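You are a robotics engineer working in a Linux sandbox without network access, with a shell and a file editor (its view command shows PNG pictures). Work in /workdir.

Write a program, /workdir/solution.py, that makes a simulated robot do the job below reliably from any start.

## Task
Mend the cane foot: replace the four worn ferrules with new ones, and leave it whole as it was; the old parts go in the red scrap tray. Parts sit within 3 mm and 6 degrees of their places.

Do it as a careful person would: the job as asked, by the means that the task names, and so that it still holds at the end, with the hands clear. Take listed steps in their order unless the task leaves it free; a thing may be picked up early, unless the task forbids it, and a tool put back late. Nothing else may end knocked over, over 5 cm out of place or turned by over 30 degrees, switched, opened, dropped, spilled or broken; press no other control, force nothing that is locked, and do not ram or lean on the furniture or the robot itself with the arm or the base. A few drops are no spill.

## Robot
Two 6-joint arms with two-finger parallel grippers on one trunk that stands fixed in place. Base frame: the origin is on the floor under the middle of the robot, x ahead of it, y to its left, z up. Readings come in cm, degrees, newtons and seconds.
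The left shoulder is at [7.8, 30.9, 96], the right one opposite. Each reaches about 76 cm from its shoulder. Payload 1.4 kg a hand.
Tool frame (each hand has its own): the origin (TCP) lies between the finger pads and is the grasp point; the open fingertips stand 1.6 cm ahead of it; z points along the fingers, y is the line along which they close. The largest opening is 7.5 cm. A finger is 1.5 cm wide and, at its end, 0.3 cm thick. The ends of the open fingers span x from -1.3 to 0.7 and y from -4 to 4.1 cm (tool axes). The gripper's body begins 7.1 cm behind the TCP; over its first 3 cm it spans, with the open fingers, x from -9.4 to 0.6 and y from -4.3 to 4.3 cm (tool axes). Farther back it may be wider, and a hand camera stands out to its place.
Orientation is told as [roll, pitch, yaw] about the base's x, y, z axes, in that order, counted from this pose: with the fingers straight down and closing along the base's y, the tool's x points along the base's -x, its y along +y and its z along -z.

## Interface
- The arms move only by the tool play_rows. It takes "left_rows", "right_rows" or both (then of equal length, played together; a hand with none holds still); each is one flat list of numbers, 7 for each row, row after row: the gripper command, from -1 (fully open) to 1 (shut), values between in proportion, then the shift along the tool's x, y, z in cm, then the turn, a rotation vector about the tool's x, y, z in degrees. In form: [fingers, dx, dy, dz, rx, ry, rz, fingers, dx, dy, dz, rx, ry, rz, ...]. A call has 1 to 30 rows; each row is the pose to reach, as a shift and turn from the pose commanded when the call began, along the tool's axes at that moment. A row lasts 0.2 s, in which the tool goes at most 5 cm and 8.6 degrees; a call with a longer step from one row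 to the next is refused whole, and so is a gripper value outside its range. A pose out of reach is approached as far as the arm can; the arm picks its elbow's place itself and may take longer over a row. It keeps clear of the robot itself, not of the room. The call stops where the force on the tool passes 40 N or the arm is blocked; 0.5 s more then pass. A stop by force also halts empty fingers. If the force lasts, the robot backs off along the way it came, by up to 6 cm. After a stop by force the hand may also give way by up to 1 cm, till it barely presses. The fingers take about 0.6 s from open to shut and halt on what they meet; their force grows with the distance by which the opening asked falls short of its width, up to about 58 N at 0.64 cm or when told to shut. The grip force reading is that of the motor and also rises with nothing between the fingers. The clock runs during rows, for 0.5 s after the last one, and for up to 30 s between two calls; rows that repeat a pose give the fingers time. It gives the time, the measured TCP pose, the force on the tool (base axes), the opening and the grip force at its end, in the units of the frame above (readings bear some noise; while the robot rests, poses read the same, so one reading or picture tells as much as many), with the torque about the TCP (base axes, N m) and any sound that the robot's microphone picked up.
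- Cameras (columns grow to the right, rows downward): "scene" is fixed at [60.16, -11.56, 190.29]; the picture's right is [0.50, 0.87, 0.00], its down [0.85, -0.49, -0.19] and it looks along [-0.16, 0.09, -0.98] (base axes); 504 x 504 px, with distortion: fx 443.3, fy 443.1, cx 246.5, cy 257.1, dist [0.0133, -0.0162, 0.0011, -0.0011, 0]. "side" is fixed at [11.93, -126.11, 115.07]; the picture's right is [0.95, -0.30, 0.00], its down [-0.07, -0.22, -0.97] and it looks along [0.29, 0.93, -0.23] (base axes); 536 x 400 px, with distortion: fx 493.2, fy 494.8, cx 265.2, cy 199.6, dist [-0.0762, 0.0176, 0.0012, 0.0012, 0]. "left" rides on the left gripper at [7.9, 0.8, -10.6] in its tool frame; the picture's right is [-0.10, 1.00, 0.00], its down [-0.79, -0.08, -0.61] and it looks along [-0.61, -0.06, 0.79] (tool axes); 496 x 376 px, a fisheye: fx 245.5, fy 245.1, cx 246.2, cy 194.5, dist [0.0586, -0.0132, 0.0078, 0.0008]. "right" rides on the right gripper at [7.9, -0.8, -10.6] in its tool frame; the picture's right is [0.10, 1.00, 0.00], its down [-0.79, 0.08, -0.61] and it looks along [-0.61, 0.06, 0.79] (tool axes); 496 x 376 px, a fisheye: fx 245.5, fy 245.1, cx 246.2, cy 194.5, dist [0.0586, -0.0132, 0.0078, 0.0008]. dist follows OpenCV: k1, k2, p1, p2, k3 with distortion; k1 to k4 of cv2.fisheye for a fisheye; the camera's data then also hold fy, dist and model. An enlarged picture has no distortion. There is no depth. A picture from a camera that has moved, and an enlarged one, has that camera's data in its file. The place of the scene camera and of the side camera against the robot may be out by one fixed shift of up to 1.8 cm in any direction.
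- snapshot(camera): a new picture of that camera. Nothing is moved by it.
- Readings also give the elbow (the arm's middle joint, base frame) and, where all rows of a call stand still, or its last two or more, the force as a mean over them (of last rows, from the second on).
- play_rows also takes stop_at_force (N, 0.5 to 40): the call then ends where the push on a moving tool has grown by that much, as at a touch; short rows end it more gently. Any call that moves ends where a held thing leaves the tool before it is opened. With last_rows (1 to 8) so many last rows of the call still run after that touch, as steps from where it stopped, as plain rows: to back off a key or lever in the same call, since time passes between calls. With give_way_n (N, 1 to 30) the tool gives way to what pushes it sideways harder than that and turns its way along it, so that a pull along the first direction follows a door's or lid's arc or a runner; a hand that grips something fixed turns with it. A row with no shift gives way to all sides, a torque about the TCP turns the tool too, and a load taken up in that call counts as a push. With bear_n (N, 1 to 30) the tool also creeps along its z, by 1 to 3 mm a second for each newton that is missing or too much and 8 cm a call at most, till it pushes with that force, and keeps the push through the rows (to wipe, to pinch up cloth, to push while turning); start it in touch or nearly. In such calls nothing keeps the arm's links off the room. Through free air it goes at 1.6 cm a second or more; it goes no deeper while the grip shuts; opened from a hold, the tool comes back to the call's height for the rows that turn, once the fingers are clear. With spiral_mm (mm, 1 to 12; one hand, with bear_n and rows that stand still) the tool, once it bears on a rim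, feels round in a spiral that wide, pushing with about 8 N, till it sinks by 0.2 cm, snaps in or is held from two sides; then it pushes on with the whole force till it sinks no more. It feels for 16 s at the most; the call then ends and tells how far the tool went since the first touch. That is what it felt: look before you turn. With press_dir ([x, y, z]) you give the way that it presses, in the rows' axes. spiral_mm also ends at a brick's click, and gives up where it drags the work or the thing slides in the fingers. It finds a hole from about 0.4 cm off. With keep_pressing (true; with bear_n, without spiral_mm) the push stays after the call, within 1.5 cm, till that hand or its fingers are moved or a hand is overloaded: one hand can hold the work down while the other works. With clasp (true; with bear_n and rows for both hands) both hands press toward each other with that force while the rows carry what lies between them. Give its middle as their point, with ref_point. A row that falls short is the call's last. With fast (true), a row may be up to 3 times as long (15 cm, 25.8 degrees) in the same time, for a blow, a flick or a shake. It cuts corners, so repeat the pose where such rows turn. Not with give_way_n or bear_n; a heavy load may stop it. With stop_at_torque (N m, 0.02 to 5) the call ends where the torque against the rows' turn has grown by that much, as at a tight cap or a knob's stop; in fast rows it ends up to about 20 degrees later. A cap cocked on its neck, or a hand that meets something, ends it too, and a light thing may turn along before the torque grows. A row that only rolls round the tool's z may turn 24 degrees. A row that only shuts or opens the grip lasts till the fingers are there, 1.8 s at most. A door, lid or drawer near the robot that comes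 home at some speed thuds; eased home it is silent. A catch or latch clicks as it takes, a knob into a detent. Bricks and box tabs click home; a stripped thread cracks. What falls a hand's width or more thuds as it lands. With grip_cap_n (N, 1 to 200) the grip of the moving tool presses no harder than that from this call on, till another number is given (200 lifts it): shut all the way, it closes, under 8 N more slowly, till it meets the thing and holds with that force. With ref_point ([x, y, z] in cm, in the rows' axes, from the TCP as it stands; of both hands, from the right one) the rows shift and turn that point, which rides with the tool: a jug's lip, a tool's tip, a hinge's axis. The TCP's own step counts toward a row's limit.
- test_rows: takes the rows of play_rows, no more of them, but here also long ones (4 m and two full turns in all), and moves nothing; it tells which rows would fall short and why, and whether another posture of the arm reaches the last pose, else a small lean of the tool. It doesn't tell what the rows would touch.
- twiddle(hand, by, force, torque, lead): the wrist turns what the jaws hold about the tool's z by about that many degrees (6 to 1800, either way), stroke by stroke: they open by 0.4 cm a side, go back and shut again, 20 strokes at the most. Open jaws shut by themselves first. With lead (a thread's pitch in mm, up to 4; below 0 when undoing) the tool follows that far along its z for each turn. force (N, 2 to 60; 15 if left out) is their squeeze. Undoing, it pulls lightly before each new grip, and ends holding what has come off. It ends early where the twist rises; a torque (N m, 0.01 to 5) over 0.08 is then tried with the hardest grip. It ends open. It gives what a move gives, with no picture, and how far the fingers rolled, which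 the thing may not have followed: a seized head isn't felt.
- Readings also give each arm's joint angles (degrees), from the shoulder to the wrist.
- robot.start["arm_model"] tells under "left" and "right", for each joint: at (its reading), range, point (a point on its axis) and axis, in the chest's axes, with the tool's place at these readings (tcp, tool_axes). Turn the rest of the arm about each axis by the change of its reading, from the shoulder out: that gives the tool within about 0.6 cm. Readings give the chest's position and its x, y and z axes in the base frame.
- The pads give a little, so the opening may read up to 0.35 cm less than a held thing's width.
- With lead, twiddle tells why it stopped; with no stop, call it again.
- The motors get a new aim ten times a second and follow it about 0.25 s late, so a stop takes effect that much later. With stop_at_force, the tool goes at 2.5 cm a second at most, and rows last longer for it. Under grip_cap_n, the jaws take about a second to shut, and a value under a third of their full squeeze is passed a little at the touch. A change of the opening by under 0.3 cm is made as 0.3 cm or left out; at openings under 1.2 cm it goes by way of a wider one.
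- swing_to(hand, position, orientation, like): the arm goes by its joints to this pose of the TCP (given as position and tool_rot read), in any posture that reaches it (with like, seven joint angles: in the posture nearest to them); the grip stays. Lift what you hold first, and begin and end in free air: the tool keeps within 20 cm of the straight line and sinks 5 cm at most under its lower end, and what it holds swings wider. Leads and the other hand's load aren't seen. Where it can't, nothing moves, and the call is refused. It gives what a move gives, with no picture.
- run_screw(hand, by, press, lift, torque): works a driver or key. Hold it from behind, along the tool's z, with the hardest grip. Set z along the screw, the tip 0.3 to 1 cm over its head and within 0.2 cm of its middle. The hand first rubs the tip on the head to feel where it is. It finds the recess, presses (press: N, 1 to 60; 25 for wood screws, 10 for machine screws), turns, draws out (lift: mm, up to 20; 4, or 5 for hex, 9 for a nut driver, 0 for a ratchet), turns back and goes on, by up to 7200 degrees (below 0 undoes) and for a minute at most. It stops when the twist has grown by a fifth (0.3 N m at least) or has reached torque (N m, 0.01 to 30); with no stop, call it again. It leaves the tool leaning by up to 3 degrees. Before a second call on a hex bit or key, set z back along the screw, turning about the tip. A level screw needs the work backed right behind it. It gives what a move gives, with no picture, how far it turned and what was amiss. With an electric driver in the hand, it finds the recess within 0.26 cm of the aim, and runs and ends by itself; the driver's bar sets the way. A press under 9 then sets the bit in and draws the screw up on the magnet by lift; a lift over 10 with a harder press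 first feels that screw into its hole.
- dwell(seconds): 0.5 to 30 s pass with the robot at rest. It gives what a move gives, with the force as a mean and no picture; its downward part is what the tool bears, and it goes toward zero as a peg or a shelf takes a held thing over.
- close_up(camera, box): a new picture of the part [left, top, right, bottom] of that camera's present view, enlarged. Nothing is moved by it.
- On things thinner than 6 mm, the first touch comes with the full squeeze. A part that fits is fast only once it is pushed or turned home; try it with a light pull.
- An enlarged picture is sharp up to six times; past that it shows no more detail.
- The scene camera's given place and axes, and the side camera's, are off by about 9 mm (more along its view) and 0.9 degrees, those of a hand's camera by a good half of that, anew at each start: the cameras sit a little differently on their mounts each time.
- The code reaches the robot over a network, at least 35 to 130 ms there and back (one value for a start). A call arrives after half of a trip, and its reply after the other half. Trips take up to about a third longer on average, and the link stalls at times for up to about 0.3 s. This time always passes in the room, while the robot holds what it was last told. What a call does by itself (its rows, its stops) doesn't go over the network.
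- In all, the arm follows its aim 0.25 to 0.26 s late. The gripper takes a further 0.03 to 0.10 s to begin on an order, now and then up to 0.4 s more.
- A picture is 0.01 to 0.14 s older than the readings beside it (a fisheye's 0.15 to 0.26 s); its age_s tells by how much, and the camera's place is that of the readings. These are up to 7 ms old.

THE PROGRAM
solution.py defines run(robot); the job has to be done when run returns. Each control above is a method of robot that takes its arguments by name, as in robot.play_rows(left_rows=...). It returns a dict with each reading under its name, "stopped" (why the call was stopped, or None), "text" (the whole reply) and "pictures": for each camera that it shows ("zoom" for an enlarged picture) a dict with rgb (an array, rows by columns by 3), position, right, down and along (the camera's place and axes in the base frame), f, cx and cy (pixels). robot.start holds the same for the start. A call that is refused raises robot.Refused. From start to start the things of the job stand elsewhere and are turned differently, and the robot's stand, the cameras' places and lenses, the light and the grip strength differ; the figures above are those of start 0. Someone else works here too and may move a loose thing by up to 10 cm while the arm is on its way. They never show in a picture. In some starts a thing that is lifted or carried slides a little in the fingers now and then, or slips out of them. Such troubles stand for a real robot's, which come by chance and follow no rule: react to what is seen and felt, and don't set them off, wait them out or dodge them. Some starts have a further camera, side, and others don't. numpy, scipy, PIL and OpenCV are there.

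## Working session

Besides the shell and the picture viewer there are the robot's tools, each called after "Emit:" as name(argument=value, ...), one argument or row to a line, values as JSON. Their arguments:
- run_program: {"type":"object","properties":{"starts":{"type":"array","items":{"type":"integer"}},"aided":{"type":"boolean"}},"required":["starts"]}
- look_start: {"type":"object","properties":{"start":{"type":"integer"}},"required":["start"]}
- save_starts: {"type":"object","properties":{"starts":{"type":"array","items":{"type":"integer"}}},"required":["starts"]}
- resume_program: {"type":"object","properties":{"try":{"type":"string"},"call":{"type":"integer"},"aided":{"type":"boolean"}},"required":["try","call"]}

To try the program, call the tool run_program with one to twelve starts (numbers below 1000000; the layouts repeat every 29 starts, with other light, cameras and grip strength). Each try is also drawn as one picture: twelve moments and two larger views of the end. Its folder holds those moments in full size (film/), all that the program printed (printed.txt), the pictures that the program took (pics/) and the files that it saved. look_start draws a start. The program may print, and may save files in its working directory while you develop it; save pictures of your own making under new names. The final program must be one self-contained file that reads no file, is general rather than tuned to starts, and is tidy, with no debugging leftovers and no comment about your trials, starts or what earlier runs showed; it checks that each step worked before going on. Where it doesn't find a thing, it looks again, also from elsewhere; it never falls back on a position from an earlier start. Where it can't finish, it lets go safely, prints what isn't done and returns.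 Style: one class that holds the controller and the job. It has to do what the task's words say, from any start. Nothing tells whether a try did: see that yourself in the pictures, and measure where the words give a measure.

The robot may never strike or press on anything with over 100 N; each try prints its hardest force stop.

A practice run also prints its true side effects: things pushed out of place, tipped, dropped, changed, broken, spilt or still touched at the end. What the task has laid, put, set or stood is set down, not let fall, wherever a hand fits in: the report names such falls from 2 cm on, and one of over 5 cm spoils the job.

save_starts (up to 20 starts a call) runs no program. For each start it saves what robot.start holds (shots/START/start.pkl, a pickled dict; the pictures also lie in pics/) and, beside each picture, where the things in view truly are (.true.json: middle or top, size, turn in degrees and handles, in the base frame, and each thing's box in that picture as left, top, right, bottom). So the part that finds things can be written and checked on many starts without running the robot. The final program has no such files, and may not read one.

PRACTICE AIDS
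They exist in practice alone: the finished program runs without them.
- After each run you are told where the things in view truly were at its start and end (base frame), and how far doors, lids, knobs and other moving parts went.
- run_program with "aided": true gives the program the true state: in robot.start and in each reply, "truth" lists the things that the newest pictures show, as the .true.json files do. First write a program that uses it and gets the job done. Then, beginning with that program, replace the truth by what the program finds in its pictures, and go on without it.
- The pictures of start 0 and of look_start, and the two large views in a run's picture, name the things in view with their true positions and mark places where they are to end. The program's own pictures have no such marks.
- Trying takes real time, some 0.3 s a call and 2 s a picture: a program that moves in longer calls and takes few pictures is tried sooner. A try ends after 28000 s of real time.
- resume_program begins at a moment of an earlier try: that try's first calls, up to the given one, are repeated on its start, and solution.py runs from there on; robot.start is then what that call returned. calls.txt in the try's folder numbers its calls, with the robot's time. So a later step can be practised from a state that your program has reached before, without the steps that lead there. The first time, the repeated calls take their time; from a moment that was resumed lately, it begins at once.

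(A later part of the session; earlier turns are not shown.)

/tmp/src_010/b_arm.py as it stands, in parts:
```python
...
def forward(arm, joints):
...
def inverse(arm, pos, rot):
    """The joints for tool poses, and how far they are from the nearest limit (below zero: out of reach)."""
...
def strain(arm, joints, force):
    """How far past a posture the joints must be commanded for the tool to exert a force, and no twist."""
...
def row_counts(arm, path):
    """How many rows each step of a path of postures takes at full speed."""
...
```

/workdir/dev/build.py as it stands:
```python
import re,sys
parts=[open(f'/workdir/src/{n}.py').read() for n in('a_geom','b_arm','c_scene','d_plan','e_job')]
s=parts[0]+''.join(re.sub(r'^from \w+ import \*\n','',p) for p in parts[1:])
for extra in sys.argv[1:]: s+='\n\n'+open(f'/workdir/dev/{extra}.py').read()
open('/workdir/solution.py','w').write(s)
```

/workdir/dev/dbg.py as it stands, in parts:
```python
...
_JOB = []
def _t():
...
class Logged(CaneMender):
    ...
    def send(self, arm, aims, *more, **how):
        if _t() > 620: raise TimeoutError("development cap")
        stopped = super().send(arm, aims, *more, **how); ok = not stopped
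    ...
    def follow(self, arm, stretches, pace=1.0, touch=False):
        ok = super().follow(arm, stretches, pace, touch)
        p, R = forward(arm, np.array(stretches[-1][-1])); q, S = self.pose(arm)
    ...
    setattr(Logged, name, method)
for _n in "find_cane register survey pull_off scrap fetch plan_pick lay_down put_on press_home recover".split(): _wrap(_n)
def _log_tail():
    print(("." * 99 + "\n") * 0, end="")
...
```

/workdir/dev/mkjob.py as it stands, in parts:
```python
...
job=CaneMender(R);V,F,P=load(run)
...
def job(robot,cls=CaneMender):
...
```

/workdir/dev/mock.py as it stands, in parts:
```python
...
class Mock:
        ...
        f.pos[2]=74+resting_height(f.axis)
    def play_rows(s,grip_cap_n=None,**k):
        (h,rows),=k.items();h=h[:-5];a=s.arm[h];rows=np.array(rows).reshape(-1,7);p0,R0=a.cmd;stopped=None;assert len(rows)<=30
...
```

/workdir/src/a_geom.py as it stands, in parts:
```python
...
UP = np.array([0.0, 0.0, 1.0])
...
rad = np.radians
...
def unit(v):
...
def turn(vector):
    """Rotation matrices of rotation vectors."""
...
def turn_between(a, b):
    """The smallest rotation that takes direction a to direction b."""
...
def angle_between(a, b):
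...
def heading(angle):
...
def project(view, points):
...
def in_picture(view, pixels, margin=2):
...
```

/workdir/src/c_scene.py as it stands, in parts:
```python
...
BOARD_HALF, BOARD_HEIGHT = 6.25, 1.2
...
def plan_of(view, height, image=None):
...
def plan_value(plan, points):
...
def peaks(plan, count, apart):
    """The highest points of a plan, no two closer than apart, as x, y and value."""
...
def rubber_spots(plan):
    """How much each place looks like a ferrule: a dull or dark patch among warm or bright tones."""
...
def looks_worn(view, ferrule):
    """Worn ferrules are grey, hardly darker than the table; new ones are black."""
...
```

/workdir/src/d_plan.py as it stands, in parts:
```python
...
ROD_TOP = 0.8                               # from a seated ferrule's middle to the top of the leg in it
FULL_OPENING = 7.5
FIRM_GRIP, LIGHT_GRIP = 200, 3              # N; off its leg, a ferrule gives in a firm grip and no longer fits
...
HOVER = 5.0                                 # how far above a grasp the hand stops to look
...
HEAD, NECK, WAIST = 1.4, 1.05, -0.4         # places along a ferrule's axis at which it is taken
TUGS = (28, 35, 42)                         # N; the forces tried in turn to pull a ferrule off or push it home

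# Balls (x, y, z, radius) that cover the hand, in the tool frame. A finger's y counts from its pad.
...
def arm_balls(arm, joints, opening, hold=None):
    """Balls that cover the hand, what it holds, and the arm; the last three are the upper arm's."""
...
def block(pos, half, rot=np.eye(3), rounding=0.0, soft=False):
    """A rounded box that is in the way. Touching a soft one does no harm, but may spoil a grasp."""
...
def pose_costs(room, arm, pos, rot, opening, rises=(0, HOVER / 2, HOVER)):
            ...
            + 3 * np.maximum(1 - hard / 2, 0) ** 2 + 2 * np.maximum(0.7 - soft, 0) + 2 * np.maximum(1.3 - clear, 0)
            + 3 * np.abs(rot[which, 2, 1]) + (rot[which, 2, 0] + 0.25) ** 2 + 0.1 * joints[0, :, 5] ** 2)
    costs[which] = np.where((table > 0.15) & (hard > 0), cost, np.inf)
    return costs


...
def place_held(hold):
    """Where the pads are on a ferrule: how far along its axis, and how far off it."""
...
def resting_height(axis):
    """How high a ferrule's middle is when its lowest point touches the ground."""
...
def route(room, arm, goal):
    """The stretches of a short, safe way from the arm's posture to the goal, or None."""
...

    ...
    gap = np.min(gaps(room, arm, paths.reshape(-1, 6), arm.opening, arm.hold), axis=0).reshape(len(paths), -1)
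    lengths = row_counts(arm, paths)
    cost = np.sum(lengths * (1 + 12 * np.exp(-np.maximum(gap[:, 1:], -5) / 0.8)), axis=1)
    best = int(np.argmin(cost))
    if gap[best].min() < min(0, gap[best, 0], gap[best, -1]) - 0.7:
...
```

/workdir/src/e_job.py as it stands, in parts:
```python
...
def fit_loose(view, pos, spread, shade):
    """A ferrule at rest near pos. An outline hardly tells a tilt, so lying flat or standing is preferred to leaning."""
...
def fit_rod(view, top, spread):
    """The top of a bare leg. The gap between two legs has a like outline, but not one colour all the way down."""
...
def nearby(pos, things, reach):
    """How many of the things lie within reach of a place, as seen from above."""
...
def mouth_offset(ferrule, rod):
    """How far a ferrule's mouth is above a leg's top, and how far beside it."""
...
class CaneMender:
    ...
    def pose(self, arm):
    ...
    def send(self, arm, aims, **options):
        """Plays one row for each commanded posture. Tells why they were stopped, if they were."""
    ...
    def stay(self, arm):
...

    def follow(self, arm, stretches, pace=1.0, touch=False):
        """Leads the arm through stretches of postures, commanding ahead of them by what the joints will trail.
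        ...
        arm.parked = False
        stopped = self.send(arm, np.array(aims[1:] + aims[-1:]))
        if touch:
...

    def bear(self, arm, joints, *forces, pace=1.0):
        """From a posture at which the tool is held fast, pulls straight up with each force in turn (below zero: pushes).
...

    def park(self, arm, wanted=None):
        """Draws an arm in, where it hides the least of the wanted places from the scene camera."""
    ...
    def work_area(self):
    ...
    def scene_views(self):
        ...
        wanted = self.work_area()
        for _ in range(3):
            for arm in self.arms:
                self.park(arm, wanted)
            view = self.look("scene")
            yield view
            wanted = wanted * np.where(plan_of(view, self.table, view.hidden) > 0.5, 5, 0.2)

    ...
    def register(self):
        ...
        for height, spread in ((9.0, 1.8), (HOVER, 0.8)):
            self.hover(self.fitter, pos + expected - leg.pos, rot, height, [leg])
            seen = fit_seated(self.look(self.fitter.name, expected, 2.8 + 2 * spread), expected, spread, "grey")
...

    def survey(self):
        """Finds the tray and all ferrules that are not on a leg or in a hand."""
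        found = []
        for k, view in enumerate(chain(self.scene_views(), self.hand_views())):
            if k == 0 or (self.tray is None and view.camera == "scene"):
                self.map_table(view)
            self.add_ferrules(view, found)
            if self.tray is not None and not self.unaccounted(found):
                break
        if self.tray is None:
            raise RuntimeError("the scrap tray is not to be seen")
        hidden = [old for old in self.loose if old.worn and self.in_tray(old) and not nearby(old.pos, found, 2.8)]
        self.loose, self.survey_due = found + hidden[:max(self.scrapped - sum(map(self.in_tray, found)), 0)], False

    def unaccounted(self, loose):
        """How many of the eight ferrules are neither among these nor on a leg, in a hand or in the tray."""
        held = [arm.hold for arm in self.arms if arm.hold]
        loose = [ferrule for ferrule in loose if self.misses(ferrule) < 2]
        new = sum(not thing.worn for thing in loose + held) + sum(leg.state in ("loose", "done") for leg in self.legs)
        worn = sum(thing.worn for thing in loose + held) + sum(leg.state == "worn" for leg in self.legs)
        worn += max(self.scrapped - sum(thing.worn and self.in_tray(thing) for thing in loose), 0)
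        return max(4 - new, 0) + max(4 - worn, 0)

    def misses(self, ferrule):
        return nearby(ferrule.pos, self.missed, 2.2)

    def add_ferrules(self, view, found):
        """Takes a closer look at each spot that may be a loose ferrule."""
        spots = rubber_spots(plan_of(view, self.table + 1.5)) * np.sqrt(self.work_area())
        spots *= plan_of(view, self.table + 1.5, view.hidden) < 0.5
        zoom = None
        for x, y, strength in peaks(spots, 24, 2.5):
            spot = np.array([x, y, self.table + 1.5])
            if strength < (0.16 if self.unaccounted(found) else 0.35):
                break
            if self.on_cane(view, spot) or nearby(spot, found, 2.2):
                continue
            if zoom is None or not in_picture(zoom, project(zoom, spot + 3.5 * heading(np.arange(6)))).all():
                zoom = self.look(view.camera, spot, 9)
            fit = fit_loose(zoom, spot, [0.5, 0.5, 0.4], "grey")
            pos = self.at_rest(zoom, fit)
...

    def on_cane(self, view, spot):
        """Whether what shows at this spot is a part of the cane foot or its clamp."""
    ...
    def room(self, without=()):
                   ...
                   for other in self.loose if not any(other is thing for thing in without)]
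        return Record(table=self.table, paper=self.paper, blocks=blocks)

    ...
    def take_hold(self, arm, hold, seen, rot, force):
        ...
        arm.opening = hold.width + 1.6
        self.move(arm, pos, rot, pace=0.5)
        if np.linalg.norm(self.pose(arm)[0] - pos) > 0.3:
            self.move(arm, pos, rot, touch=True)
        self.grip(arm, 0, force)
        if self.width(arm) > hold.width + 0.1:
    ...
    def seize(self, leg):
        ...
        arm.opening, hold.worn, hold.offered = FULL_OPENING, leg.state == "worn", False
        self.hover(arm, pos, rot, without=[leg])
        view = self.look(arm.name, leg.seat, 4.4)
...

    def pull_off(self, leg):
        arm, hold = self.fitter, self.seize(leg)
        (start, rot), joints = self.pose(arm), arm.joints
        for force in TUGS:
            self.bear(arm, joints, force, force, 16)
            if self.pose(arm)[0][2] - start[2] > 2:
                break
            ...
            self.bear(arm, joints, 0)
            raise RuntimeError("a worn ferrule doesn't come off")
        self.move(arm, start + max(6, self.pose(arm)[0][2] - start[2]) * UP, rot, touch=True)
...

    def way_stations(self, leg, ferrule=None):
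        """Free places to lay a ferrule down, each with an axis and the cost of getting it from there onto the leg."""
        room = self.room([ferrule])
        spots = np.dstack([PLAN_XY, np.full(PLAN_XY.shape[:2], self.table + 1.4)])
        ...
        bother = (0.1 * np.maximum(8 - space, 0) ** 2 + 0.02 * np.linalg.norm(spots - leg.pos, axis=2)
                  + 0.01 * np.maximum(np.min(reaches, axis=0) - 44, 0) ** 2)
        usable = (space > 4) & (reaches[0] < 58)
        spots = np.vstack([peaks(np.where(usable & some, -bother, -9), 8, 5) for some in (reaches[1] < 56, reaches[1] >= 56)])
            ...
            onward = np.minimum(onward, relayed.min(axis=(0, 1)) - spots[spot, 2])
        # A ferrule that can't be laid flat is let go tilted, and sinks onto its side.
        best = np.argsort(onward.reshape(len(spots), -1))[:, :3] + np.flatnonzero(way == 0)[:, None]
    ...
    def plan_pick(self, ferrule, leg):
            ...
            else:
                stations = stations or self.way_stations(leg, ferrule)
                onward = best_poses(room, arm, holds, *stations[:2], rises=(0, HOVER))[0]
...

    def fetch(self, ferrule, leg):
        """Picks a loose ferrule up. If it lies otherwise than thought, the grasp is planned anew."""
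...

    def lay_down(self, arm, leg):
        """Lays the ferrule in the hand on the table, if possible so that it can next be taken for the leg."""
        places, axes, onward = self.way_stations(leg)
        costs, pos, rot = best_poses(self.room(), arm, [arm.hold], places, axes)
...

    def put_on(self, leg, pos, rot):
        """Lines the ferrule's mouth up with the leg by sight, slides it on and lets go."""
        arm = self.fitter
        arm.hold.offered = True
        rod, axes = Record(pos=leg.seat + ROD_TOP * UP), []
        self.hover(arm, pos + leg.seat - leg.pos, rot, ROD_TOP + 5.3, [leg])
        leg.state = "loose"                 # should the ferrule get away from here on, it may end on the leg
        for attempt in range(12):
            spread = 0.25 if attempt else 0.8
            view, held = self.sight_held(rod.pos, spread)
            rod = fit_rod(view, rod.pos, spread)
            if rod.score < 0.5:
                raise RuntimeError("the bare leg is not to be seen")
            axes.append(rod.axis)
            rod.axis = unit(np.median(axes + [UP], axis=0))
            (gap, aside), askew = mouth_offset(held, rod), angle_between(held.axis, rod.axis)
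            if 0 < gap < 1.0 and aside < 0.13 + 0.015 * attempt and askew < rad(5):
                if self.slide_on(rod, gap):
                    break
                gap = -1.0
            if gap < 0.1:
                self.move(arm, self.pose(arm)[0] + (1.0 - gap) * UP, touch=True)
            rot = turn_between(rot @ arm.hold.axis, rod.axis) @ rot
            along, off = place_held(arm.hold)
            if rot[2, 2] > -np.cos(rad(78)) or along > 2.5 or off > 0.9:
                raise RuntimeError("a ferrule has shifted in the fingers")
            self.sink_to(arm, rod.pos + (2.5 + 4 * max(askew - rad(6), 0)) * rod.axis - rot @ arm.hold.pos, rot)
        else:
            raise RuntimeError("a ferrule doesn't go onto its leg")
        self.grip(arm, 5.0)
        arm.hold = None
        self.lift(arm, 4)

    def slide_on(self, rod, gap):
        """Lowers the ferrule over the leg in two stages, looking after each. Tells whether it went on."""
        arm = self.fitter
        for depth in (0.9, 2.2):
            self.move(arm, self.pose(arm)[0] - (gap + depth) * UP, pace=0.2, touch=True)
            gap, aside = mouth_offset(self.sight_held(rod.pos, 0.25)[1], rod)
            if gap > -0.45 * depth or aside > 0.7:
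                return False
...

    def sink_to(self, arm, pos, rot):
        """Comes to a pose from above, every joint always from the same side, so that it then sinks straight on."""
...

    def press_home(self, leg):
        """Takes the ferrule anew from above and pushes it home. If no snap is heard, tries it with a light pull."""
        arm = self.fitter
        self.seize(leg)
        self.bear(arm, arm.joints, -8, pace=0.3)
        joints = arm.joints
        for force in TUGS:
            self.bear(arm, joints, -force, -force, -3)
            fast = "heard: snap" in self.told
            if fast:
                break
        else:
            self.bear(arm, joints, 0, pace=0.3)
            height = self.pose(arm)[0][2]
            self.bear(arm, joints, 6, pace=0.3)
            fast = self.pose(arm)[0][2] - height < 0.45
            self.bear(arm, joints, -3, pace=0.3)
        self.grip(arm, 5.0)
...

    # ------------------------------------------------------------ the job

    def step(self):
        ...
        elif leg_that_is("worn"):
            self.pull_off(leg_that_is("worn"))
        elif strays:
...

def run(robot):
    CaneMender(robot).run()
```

```bash
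cd /workdir && cp -r src /tmp/src_014 && python - <<'EOF'
import re
p='src/e_job.py';s=open(p).read()
def rep(a,b,n=1):
    global s
    assert s.count(a)==n,(s.count(a),a)
    s=s.replace(a,b)
# --- follow / bear / travel
rep("def follow(self, arm, stretches, pace=1.0, touch=False):","def follow(self, arm, stretches, pace=1.0, touch=False, **options):")
rep("stopped = self.send(arm, np.array(aims[1:] + aims[-1:]))","stopped = self.send(arm, np.array(aims[1:] + aims[-1:]), **options)")
a=s.index("    def bear(self");b=s.index("    def park(self")
s=s[:a]+'''    def bear(self, arm, joints, *forces, **how):
        """From a posture at which the tool is held fast, pulls up with each force in turn (below zero: pushes)."""
        self.follow(arm, [[joints + strain(arm, joints, force * UP)] for force in forces], touch=True, **how)

    def tugs(self, arm, joints, way):
        """Pulls up (way 1) or pushes down (way -1) on what the hand has seized, harder after each yield.

        Soft joints must be commanded far past the posture for a high force. In plain rows the robot allows that
        only for a moment, so the last tugs are made under its own force control."""
        for force in (28, 36):
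            self.bear(arm, joints, way * force, way * force, 16 if way > 0 else -3)
            yield
        for force in (28, 40):
            direction = way * UP @ forward(arm, arm.aim)[1]
            self.bear(arm, joints, *[way * force] * 5, bear_n=30, press_dir=direction.tolist())
            self.stay(arm)
            yield

    def travel(self, arm, goal):
        """Takes the arm to a posture, round whatever is in the way."""
        other = self.arms[arm is self.arms[0]]
        room = self.room()
        centres, radii = (part[-24::2] for part in arm_balls(other, other.joints, other.opening))
        room.blocks += [block(centre, [0, 0, 0], rounding=radius + 3) for centre, radius in zip(centres, radii)]
        stretches = route(room, arm, goal)
        if stretches is None:
            raise RuntimeError(f"no free way for the {arm.name} arm")
        self.follow(arm, [stretch[1:] for stretch in stretches])

    def hover(self, arm, pos, rot, height=HOVER):
        """Brings the tool over a pose, with the other arm out of the way."""
        for other in self.arms:
            if other is not arm and not other.parked:
                self.park(other)
        self.travel(arm, inverse(arm, pos + height * UP, rot)[0])

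    def sink_to(self, arm, pos, rot):
        """Comes to a pose from above, every joint always from the same side, so that it then sinks straight on."""
        goal, above = inverse(arm, np.array([pos, pos + UP]), np.array([rot, rot]))[0]
        side = np.where(np.abs(above - goal) > rad(0.1), np.sign(above - goal), 1)
        back = goal + side * np.maximum(np.abs(above - goal), rad(0.6))
        self.follow(arm, [[back], [goal]], pace=0.3)

'''+s[b:]
a=s.rindex("    def sink_to(self");b=s.index("    def press_home(self")
s=s[:a]+s[b:]
rep("self.hover(self.fitter, pos + expected - leg.pos, rot, height, [leg])","self.hover(self.fitter, pos + expected - leg.pos, rot, height)")
rep("self.hover(arm, pos, rot, without=[leg])","self.hover(arm, pos, rot)")
# --- survey
a=s.index("    def survey(self");b=s.index("    def on_cane(self")
s=s[:a]+'''    def survey(self):
        """Finds the tray and all ferrules that are not on a leg or in a hand."""
        found = []
        for k, view in enumerate(chain(self.scene_views(), self.hand_views())):
            if k == 0 or (self.tray is None and view.camera == "scene"):
                self.map_table(view)
            self.add_ferrules(view, found, first=k == 0)
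            if self.tray is not None and not self.lacking(found):
                break
        if self.tray is None:
            raise RuntimeError("the scrap tray is not to be seen")
        hidden = [old for old in self.loose if old.worn and self.in_tray(old) and not nearby(old.pos, found, 2.8)]
        self.loose, self.survey_due = found + hidden[:max(self.scrapped - sum(map(self.in_tray, found)), 0)], False

    def lacking(self, loose):
        """The kinds (worn or not) of which a ferrule is neither among these nor on a leg, in a hand or in the tray."""
        things = [ferrule for ferrule in loose if self.misses(ferrule) < 2] + [arm.hold for arm in self.arms if arm.hold]
        new = sum(not thing.worn for thing in things) + sum(leg.state in ("loose", "done") for leg in self.legs)
        worn = sum(thing.worn for thing in things) + sum(leg.state == "worn" for leg in self.legs)
        worn += max(self.scrapped - sum(thing.worn and self.in_tray(thing) for thing in loose), 0)
        return [kind for kind, count in ((False, new), (True, worn)) if count < 4]

    def misses(self, ferrule):
        return nearby(ferrule.pos, self.missed, 2.2)

    def add_ferrules(self, view, found, first):
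        """Takes a closer look at each spot that may be a loose ferrule. Later views only add what is lacking."""
        spots = rubber_spots(plan_of(view, self.table + 1.5)) * np.sqrt(self.work_area())
        spots *= plan_of(view, self.table + 1.5, view.hidden) < 0.5
        zoom, apart = None, 2.2 if view.camera == "scene" else 5.0
        for x, y, strength in peaks(spots, 24, 2.5):
            spot = np.array([x, y, self.table + 1.5])
            if strength < (0.16 if self.lacking(found) else 0.35 if first else np.inf):
                break
            if self.on_cane(view, spot) or nearby(spot, found, apart):
                continue
            if zoom is None or not in_picture(zoom, project(zoom, spot + 3.5 * heading(np.arange(6)))).all():
                zoom = self.look(view.camera, spot, 9)
            fit = fit_loose(zoom, spot, [0.5, 0.5, 0.4], "grey")
            pos, worn = self.at_rest(zoom, fit), looks_worn(zoom, fit)
            if fit.score > 0.72 and not nearby(pos, found, apart) and (first or worn in self.lacking(found)):
                found.append(Record(pos=pos, axis=fit.axis, worn=worn))

'''+s[b:]
rep("return Record(table=self.table, paper=self.paper, blocks=blocks)","return Record(table=self.table, tabletop=self.tabletop, paper=self.paper, blocks=blocks)")
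# --- grasp
rep('''        self.move(arm, pos, rot, pace=0.5)
        if np.linalg.norm(self.pose(arm)[0] - pos) > 0.3:
            self.move(arm, pos, rot, touch=True)
''','''        for _ in range(3):
            self.sink_to(arm, pos + 3 * UP, rot)
            if np.linalg.norm(self.pose(arm)[0] - pos - 3 * UP) < 0.3:
                break
        self.move(arm, pos, rot, pace=0.25, touch=True)
''')
rep('''        for force in TUGS:
            self.bear(arm, joints, force, force, 16)
''','''        for _ in self.tugs(arm, joints, 1):
''')
rep('''        for force in TUGS:
            self.bear(arm, joints, -force, -force, -3)
''','''        for _ in self.tugs(arm, joints, -1):
''')
# --- relays
rep('''    def way_stations(self, leg, ferrule=None):
        """Free places to lay a ferrule down, each with an axis and the cost of getting it from there onto the leg."""
''','''    def way_stations(self, origin, leg, ferrule=None):
        """Free places to lay a ferrule down, each with an axis and the cost of its way from origin to the leg."""
''')
rep('''                  + 0.01 * np.maximum(np.min(reaches, axis=0) - 44, 0) ** 2)
''','''                  + 0.01 * np.maximum(np.min(reaches, axis=0) - 44, 0) ** 2 + 0.1 * np.maximum(12 - self.tabletop, 0))
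''')
rep('''        # A ferrule that can't be laid flat''','''        to_cane = np.linalg.norm((np.linspace(origin, places, 12) - self.cane.pos)[..., :2], axis=2).min(axis=0)
        onward += 0.02 * np.linalg.norm(places - origin, axis=1) + 2 * (to_cane < 11)
        # A ferrule that can't be laid flat''')
rep("stations = stations or self.way_stations(leg, ferrule)","stations = stations or self.way_stations(ferrule.pos, leg, ferrule)")
rep("places, axes, onward = self.way_stations(leg)","places, axes, onward = self.way_stations(self.pose(arm)[0], leg)")
a=s.index("    def fetch(self");b=s.index("    def lay_down(self")
s=s[:a]+'''    def sight_loose(self, arm, ferrule):
        """A loose ferrule's pose as the hand camera sees it; if it isn't at its place, it is looked for around there."""
        for spread, clear in ((1.0, 0.45), (2.5, 0.65)):
            view = self.look(arm.name, ferrule.pos, 3 + 2.5 * spread)
            seen = fit_loose(view, ferrule.pos, [spread, spread, 0.7], "grey" if ferrule.worn else "black")
            if seen.score > clear:
                return seen
        raise RuntimeError("a ferrule is not where it was seen")

    def fetch(self, ferrule, leg):
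        """Picks a loose ferrule up. If it lies otherwise than thought, the grasp is planned anew."""
        miss = Record(pos=ferrule.pos, rot=np.zeros((3, 3)))
        self.missed.append(miss)            # until the ferrule is in the hand
        for _ in range(3):
            arm, hold, rot = self.plan_pick(ferrule, leg)
            arm.opening = FULL_OPENING
            self.hover(arm, ferrule.pos - rot @ hold.pos, rot)
            seen = self.sight_loose(arm, ferrule)
            if np.linalg.norm(seen.pos - ferrule.pos) < 2.5 and angle_between(seen.axis, ferrule.axis) < rad(14):
                break
            ground = np.clip(seen.pos[2] - resting_height(seen.axis), self.table, self.table + BOARD_HEIGHT)
            ferrule.axis, ferrule.pos = seen.axis, np.r_[seen.pos[:2], ground + resting_height(seen.axis)]
        else:
            miss.rot = rot
            raise RuntimeError("the hand camera can't tell how a ferrule lies")
        miss.pos, miss.rot = ferrule.pos, rot
        self.take_hold(arm, hold, seen, turn_between(ferrule.axis, seen.axis) @ rot, LIGHT_GRIP)
        self.missed.pop()
        arm.hold = Record(**vars(hold), worn=ferrule.worn, offered=False)
        self.loose = [other for other in self.loose if other is not ferrule]
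        self.lift(arm)
        self.check_hold(arm)

'''+s[b:]
# --- putting on
a=s.index("    def put_on(self");b=s.index("    def press_home(self")
s=s[:a]+'''    def put_on(self, leg, pos, rot):
        """Lines the ferrule's mouth up with the leg by sight, slides it on and lets go."""
        arm = self.fitter
        arm.hold.offered = True
        top, axes, spread = leg.seat + ROD_TOP * UP, [UP], 0.8
        self.hover(arm, pos + leg.seat - leg.pos, rot, ROD_TOP + 5.3)
        leg.state = "loose"                 # should the ferrule get away from here on, it may end on the leg
        for attempt in range(16):
            view, held = self.sight_held(top, spread)
            rod = fit_rod(view, top, spread)
            if rod.score < 0.5:
                if spread > 0.5:
                    raise RuntimeError("the bare leg is not to be seen")
                self.lift(arm, 2)
                spread = 0.8
                continue
            axes.append(rod.axis)
            top, rod.axis, spread = rod.pos, unit(np.median(axes, axis=0)), 0.25
            gap, aside = mouth_offset(held, rod)
            if 0 < gap < 1.1 and aside < 0.15 + 0.01 * attempt and angle_between(held.axis, rod.axis) < rad(5):
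                if self.slide_on(held, rod):
                    break
                self.move(arm, self.pose(arm)[0] + 2 * UP, pace=0.4, touch=True)
                continue
            if gap < 0.1:
                self.move(arm, self.pose(arm)[0] + (1.0 - gap) * UP, touch=True)
            askew = angle_between(rot @ arm.hold.axis, rod.axis)
            rot = turn_between(rot @ arm.hold.axis, rod.axis) @ rot
            along, off = place_held(arm.hold)
            if rot[2, 2] > -np.cos(rad(78)) or along > 2.5 or off > 0.9:
                raise RuntimeError("a ferrule has shifted in the fingers")
            height = 2.6 + min(7 * max(askew - rad(3), 0), 2)
            self.sink_to(arm, top + height * rod.axis - rot @ arm.hold.pos, rot)
        else:
            raise RuntimeError("a ferrule doesn't go onto its leg")
        self.grip(arm, 5.0)
        arm.hold = None
        self.lift(arm, 4)

    def slide_on(self, held, rod):
        """Lowers the ferrule's mouth onto the leg and works it down in small circles. Tells whether it went on."""
        arm, quarters = self.fitter, np.arange(9)
        pos, rot = self.pose(arm)
        ahead = unit(rot[:, 2] * [1, 1, 0])
        circles = -0.15 * ahead - 0.35 * turn(np.outer(quarters * np.pi / 2, -UP)) @ ahead
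        way = np.vstack([circles - np.outer(0.2 + 0.15 * quarters, UP), -0.1 * ahead - 1.5 * UP])
        start = pos - (mouth_offset(held, rod)[0] + 0.3) * UP
        self.move(arm, start, rot, pace=0.2, touch=True)
        for _ in range(3):
            self.follow(arm, [[inverse(arm, place, rot)[0]] for place in start + way], pace=0.4, touch=True)
            held = self.sight_held(rod.pos, 0.25)[1]
            gap, aside = mouth_offset(held, rod)
            if gap < -0.9 and aside < 0.5:
                return True
            if gap > -0.15 or aside > 0.4:
                break
            pos, rot = self.pose(arm)
            start = pos + (2 + place_held(arm.hold)[0]) * (rod.axis - held.axis)
        return False

'''+s[b:]
open(p,'w').write(s)

p='src/d_plan.py';s=open(p).read()
rep("TUGS = (28, 35, 42)                         # N; the forces tried in turn to pull a ferrule off or push it home\n","")
rep('''+ 3 * np.abs(rot[which, 2, 1]) + (rot[which, 2, 0] + 0.25) ** 2 + 0.1 * joints[0, :, 5] ** 2)''','''+ 3 * np.abs(rot[which, 2, 1]) + (rot[which, 2, 0] + 0.25) ** 2 + 0.1 * joints[0, :, 5] ** 2
            + 6 * np.maximum(-joints[0, :, 2] - rad(128), 0))''')
rep('''    lengths = row_counts(arm, paths)
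    cost = np.sum(lengths * (1 + 12 * np.exp(-np.maximum(gap[:, 1:], -5) / 0.8)), axis=1)
''','''    risk = 12 * np.exp(-np.maximum(gap, -5) / 0.8)
    if arm.hold:                            # what slips out should stay on the table
        places = forward(arm, paths)[0]
        height = places[..., 2] - room.table
        risk += 0.1 * height + 0.3 * np.maximum(0.7 * height + 2 - plan_value(room.tabletop, places), 0)
    cost = np.sum(row_counts(arm, paths) * (1 + risk[:, 1:]), axis=1)
''')
open(p,'w').write(s)

p='dev/dbg.py';s=open(p).read()
rep("if _t() > 620:","if _t() > 1100:")
rep("def follow(self, arm, stretches, pace=1.0, touch=False):","def follow(self, arm, stretches, pace=1.0, touch=False, **o):")
rep("ok = super().follow(arm, stretches, pace, touch)","ok = super().follow(arm, stretches, pace, touch, **o)")
a=s.index("def _log_tail")
s=s[:a]+'''def run(robot):
    import io, contextlib, re
    t0 = _time.time()
    buf = io.StringIO()
    with contextlib.redirect_stdout(buf):
        try:
            Logged(robot).run()
        except Exception:
            print(_tb.format_exc())
        print(f"END calls {_JOB[0].calls} t {_t():.0f} cpu {_time.process_time():.0f} wall {_time.time() - t0:.0f}")
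    text = buf.getvalue()
    if type(robot).__name__ == "Mock":
        print(text, end="")
    else:
        _pickle.dump(_LOG, open("log.pkl", "wb"))
        open("trace.txt", "w").write(text)
        print("; ".join(l[:70] for l in text.split("\\n") if re.match("Trouble|Not done|END|Traceback|.*Error", l))[-420:])
'''
open(p,'w').write(s)
p='dev/mock.py';s=open(p).read()
rep("def play_rows(s,grip_cap_n=None,**k):","def play_rows(s,grip_cap_n=None,bear_n=None,press_dir=None,**k):")
open(p,'w').write(s)
EOF
python dev/build.py dbg; (python dev/mock.py 0 4 & python dev/mock.py 12 21; wait)
```

```text
0 fitted 4 scrap 4 t 363 wall 57 relays 4 gap (-0.17, 'table', 235) ['fall -0.9', 'fall -0.9', 'fall -0.9'] [] Done: four new ferrules are fitted, and the worn ones are in the scrap tray.
12 fitted 4 scrap 4 t 384 wall 67 relays 4 gap (0.09, 'cane', 55) ['rim 0.35'] [] Done: four new ferrules are fitted, and the worn ones are in the scrap tray.
4 fitted 4 scrap 4 t 300 wall 54 relays 2 gap (-0.02, 'cane', 250) ['rim 0.26', 'rim 0.23'] [] Done: four new ferrules are fitted, and the worn ones are in the scrap tray.
21 fitted 4 scrap 4 t 377 wall 69 relays 4 gap (0.1, 'cane', 35) [] [] Done: four new ferrules are fitted, and the worn ones are in the scrap tray.
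```

```bash
cd /workdir && grep -A12 "^press_home #303" runs/014_start21/printed.txt | cut -c1-170; sed -n 303,311p runs/014_start21/calls.txt; cat > /tmp/y2.py <<'EOF'
def run(robot):
    j=job(robot);arm=j.fitter=j.arms[1];arm.opening=0
    def show(tag):
        r=j.reading;print(tag,r['t'],r['right_position'],r['right_tool_rot'],r['right_force'],r['right_gripper_width'],[l for l in j.told.split('\n') if 'heard' in l or 'stopped' in l])
    j.send(arm,np.array([arm.aim]));show('start')
    joints=arm.joints
    for force in (28,40):
        direction=-UP@forward(arm,arm.aim)[1]
        j.bear(arm,joints,*[-force]*5,bear_n=30,press_dir=direction.tolist());show(force)
        j.stay(arm);show('stay')
    j.grip(arm,5.0);j.lift(arm);show('end')
EOF
python dev/mkjob.py 014_start21 308 /tmp/y2.py
```

```text
press_home #303 t526 [49.87 -4.23 84.38]
    304 t528 r at [49.51 -4.39 90.63] t 21 az 30 miss [-0.06  0.01  0.09] F [-10.1, -5.7, -3.3] w 7.49
      fit#305 ferrule 0.89 at [48.81 -4.4  84.54] d [-0.84 -0.31 -0.18] axis [ 0.03 -0.    1.  ]
    306 t530 r at [48.64 -4.47 85.78] t 20 az 30 miss [0.08 0.11 0.07] F [0.7, -1.4, 2.7] w 4.79
    308 t533 r at [48.74 -4.65 85.59] t 20 az 30 miss [1.77 1.08 2.93] F [-5.9, -3.6, 8.6] w 3.06 touch
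      HEARD 309 None ['heard: snap']
    309 t536 r at [48.82 -4.6  85.72] t 20 az 30 miss [0.76 0.46 1.32] F [1.3, 0.0, 0.0] w 3.06 touch
    311 t538 r at [48.71 -4.61 90.49] t 19 az 30 miss [-0.08 -0.08 -0.23] F [0.5, -1.0, -2.9] w 4.97
survey #311 t538
    312 t542 r at [ 21.09 -45.6  103.18] t 19 az -45 miss [-0.23 -0.27  0.61] F [3.4, -1.3, 2.6] w 4.97
      tray#313 namespace(pos=array([ 49.04, -30.15,  73.98]), yaw=np.float64(1.9618142255551287), share=0.8295880149812734)
      loose#314 0.95 at [ 49.6  -35.22  75.38] d [ 0.27 -0.22 -0.1 ] axis [-0.01 -0.    1.  ]
      loose#314 0.95 at [ 51.56 -30.51  75.45] d [ 0.23 -0.18 -0.03] axis [-0.01 -0.    1.  ]
303 526.3 s play_rows
304 528.5 s play_rows
305 528.5 s close_up
306 530.2 s play_rows
307 531.4 s play_rows
308 533.1 s play_rows
309 535.8 s play_rows
310 537.0 s play_rows
311 538.5 s play_rows
```

Emit:
resume_program(
  try="014_start21",
  call=308,
)

```text
start 21: the program ran to its end; ended at 545 s after 9 calls; force stops 0; side effects: none; picture: runs/019_start21/film.png
truly, at the start (base frame, cm): new ferrule middle [55.5, 26.8, 75.4], turned -30.0 degrees; new ferrule middle [42.8, 30.0, 75.4], turned -151.0 degrees; new ferrule middle [48.1, 16.2, 75.4], turned -169.0 degrees; new ferrule middle [43.3, 53.7, 75.4], turned 38.0 degrees; worn ferrule middle [37.5, -4.5, 84.4], turned -90.0 degrees; worn ferrule middle [49.5, -4.5, 84.4], turned -90.0 degrees; worn ferrule middle [37.5, -21.5, 84.4], turned -90.0 degrees; worn ferrule middle [49.5, -21.5, 84.4], turned -90.0 degrees; red scrap tray top [48.9, -30.7, 74.4], turned 23.0 degrees; peg board middle [45.0, 42.0, 75.3], turned -90.0 degrees; scrap tray middle [48.9, -30.7, 75.7], turned 23.0 degrees
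truly, at the end (base frame, cm): new ferrule middle [37.5, -21.5, 84.4], turned -102.0 degrees; new ferrule middle [37.5, -4.5, 84.4], turned -147.0 degrees; new ferrule middle [49.7, -4.3, 86.5], turned -101.0 degrees; new ferrule middle [50.2, -21.2, 86.6], turned -104.0 degrees; worn ferrule middle [50.8, -30.7, 76.4], turned -98.0 degrees; worn ferrule middle [47.4, -26.0, 76.4], turned -77.0 degrees; worn ferrule middle [44.2, -31.2, 76.4], turned -90.0 degrees; worn ferrule middle [48.8, -35.3, 76.4], turned -90.0 degrees; red scrap tray top [48.9, -30.7, 74.4], turned 23.0 degrees; scrap tray middle [48.9, -30.7, 75.7], turned 23.0 degrees; cane leaflet middle [73.8, 3.4, 87.3], turned -91.0 degrees; peg board middle [45.0, 42.0, 75.3], turned -90.0 degrees
start 536.5 [48.74, -4.6, 85.58] [1.0, -19.6, 29.7] [-4.5, -2.5, 8.2] 2.92 []
28 538.8 [48.73, -4.49, 85.63] [1.1, -19.8, 29.8] [-5.2, -3.7, 7.6] 2.92 ['stopped in row 6 (right hand): the arm was blocked; the commanded pose is now the measured onet: 538.8']
stay 539.5 [48.72, -4.48, 85.63] [1.1, -19.8, 29.8] [-5.6, -4.8, 6.9] 2.92 ['stopped in row 6 (right hand): the arm was blocked; the commanded pose is now the measured onet: 538.8']
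40 541.8 [48.71, -4.51, 85.62] [1.1, -19.9, 30.0] [-6.4, -4.8, 6.3] 2.92 ['stopped in row 5 (right hand): the arm was blocked; the commanded pose is now the measured onet: 541.8']
stay 542.6 [48.7, -4.5, 85.62] [1.1, -19.9, 30.0] [-6.9, -5.6, 7.1] 2.92 ['stopped in row 5 (right hand): the arm was blocked; the commanded pose is now the measured onet: 541.8']
end 545.3 [46.0, -5.54, 86.14] [1.4, -10.5, 29.9] [-3.5, -4.0, -1.9] 5.0 []
```

```bash
cd /workdir && python - <<'EOF'
p='src/e_job.py';s=open(p).read()
def rep(a,b,n=1):
    global s
    assert s.count(a)==n,(s.count(a),a)
    s=s.replace(a,b)
rep('''    def pull_off(self, leg):
        arm, hold = self.fitter, self.seize(leg)
''','''    def pull_off(self, leg, hold):
        """Pulls the seized ferrule off its leg."""
        arm = self.fitter
''')
rep('''raise RuntimeError("a worn ferrule doesn't come off")''','''raise RuntimeError("a ferrule doesn't come off its leg")''')
rep('''            self.pull_off(leg_that_is("worn"))''','''            self.pull_off(leg_that_is("worn"), self.seize(leg_that_is("worn")))''')
a=s.index("    def press_home(self");b=s.index("    # ------------------------------------------------------------ the job")
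s=s[:a]+'''    def press_home(self, leg):
        """Takes the ferrule anew from above and pushes it home. If no snap is heard, tries it with a light pull."""
        arm, hold = self.fitter, self.seize(leg)
        self.bear(arm, arm.joints, -8, pace=0.3)
        joints = arm.joints
        if not any("heard: snap" in self.told for _ in self.tugs(arm, joints, -1)):
            self.bear(arm, joints + arm.sag, 10, 10, pace=0.3)
            pos, rot = self.pose(arm)
            if (pos + rot @ hold.pos - leg.seat)[2] > 1.3:
                self.pull_off(leg, hold)
                raise RuntimeError("a new ferrule doesn't hold on its leg")
            self.bear(arm, joints, -3, pace=0.3)
        self.grip(arm, 5.0)
        leg.state = "done"
        self.lift(arm)

'''+s[b:]
open(p,'w').write(s)
p='dev/dbg.py';s=open(p).read()
rep('"find_cane register survey pull_off scrap','"find_cane register survey seize pull_off scrap')
open(p,'w').write(s)
EOF
python dev/build.py dbg; (python dev/mock.py 9 & TROUBLE=1 python dev/mock.py 15; wait)
```

```text
9 fitted 4 scrap 4 t 368 wall 59 relays 4 gap (0.09, 'cane', 291) [] [] Done: four new ferrules are fitted, and the worn ones are in the scrap tray.
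Still running in the background as job /tmp/bash_jobs.1000/3f58e362028e (pid 5756).
```

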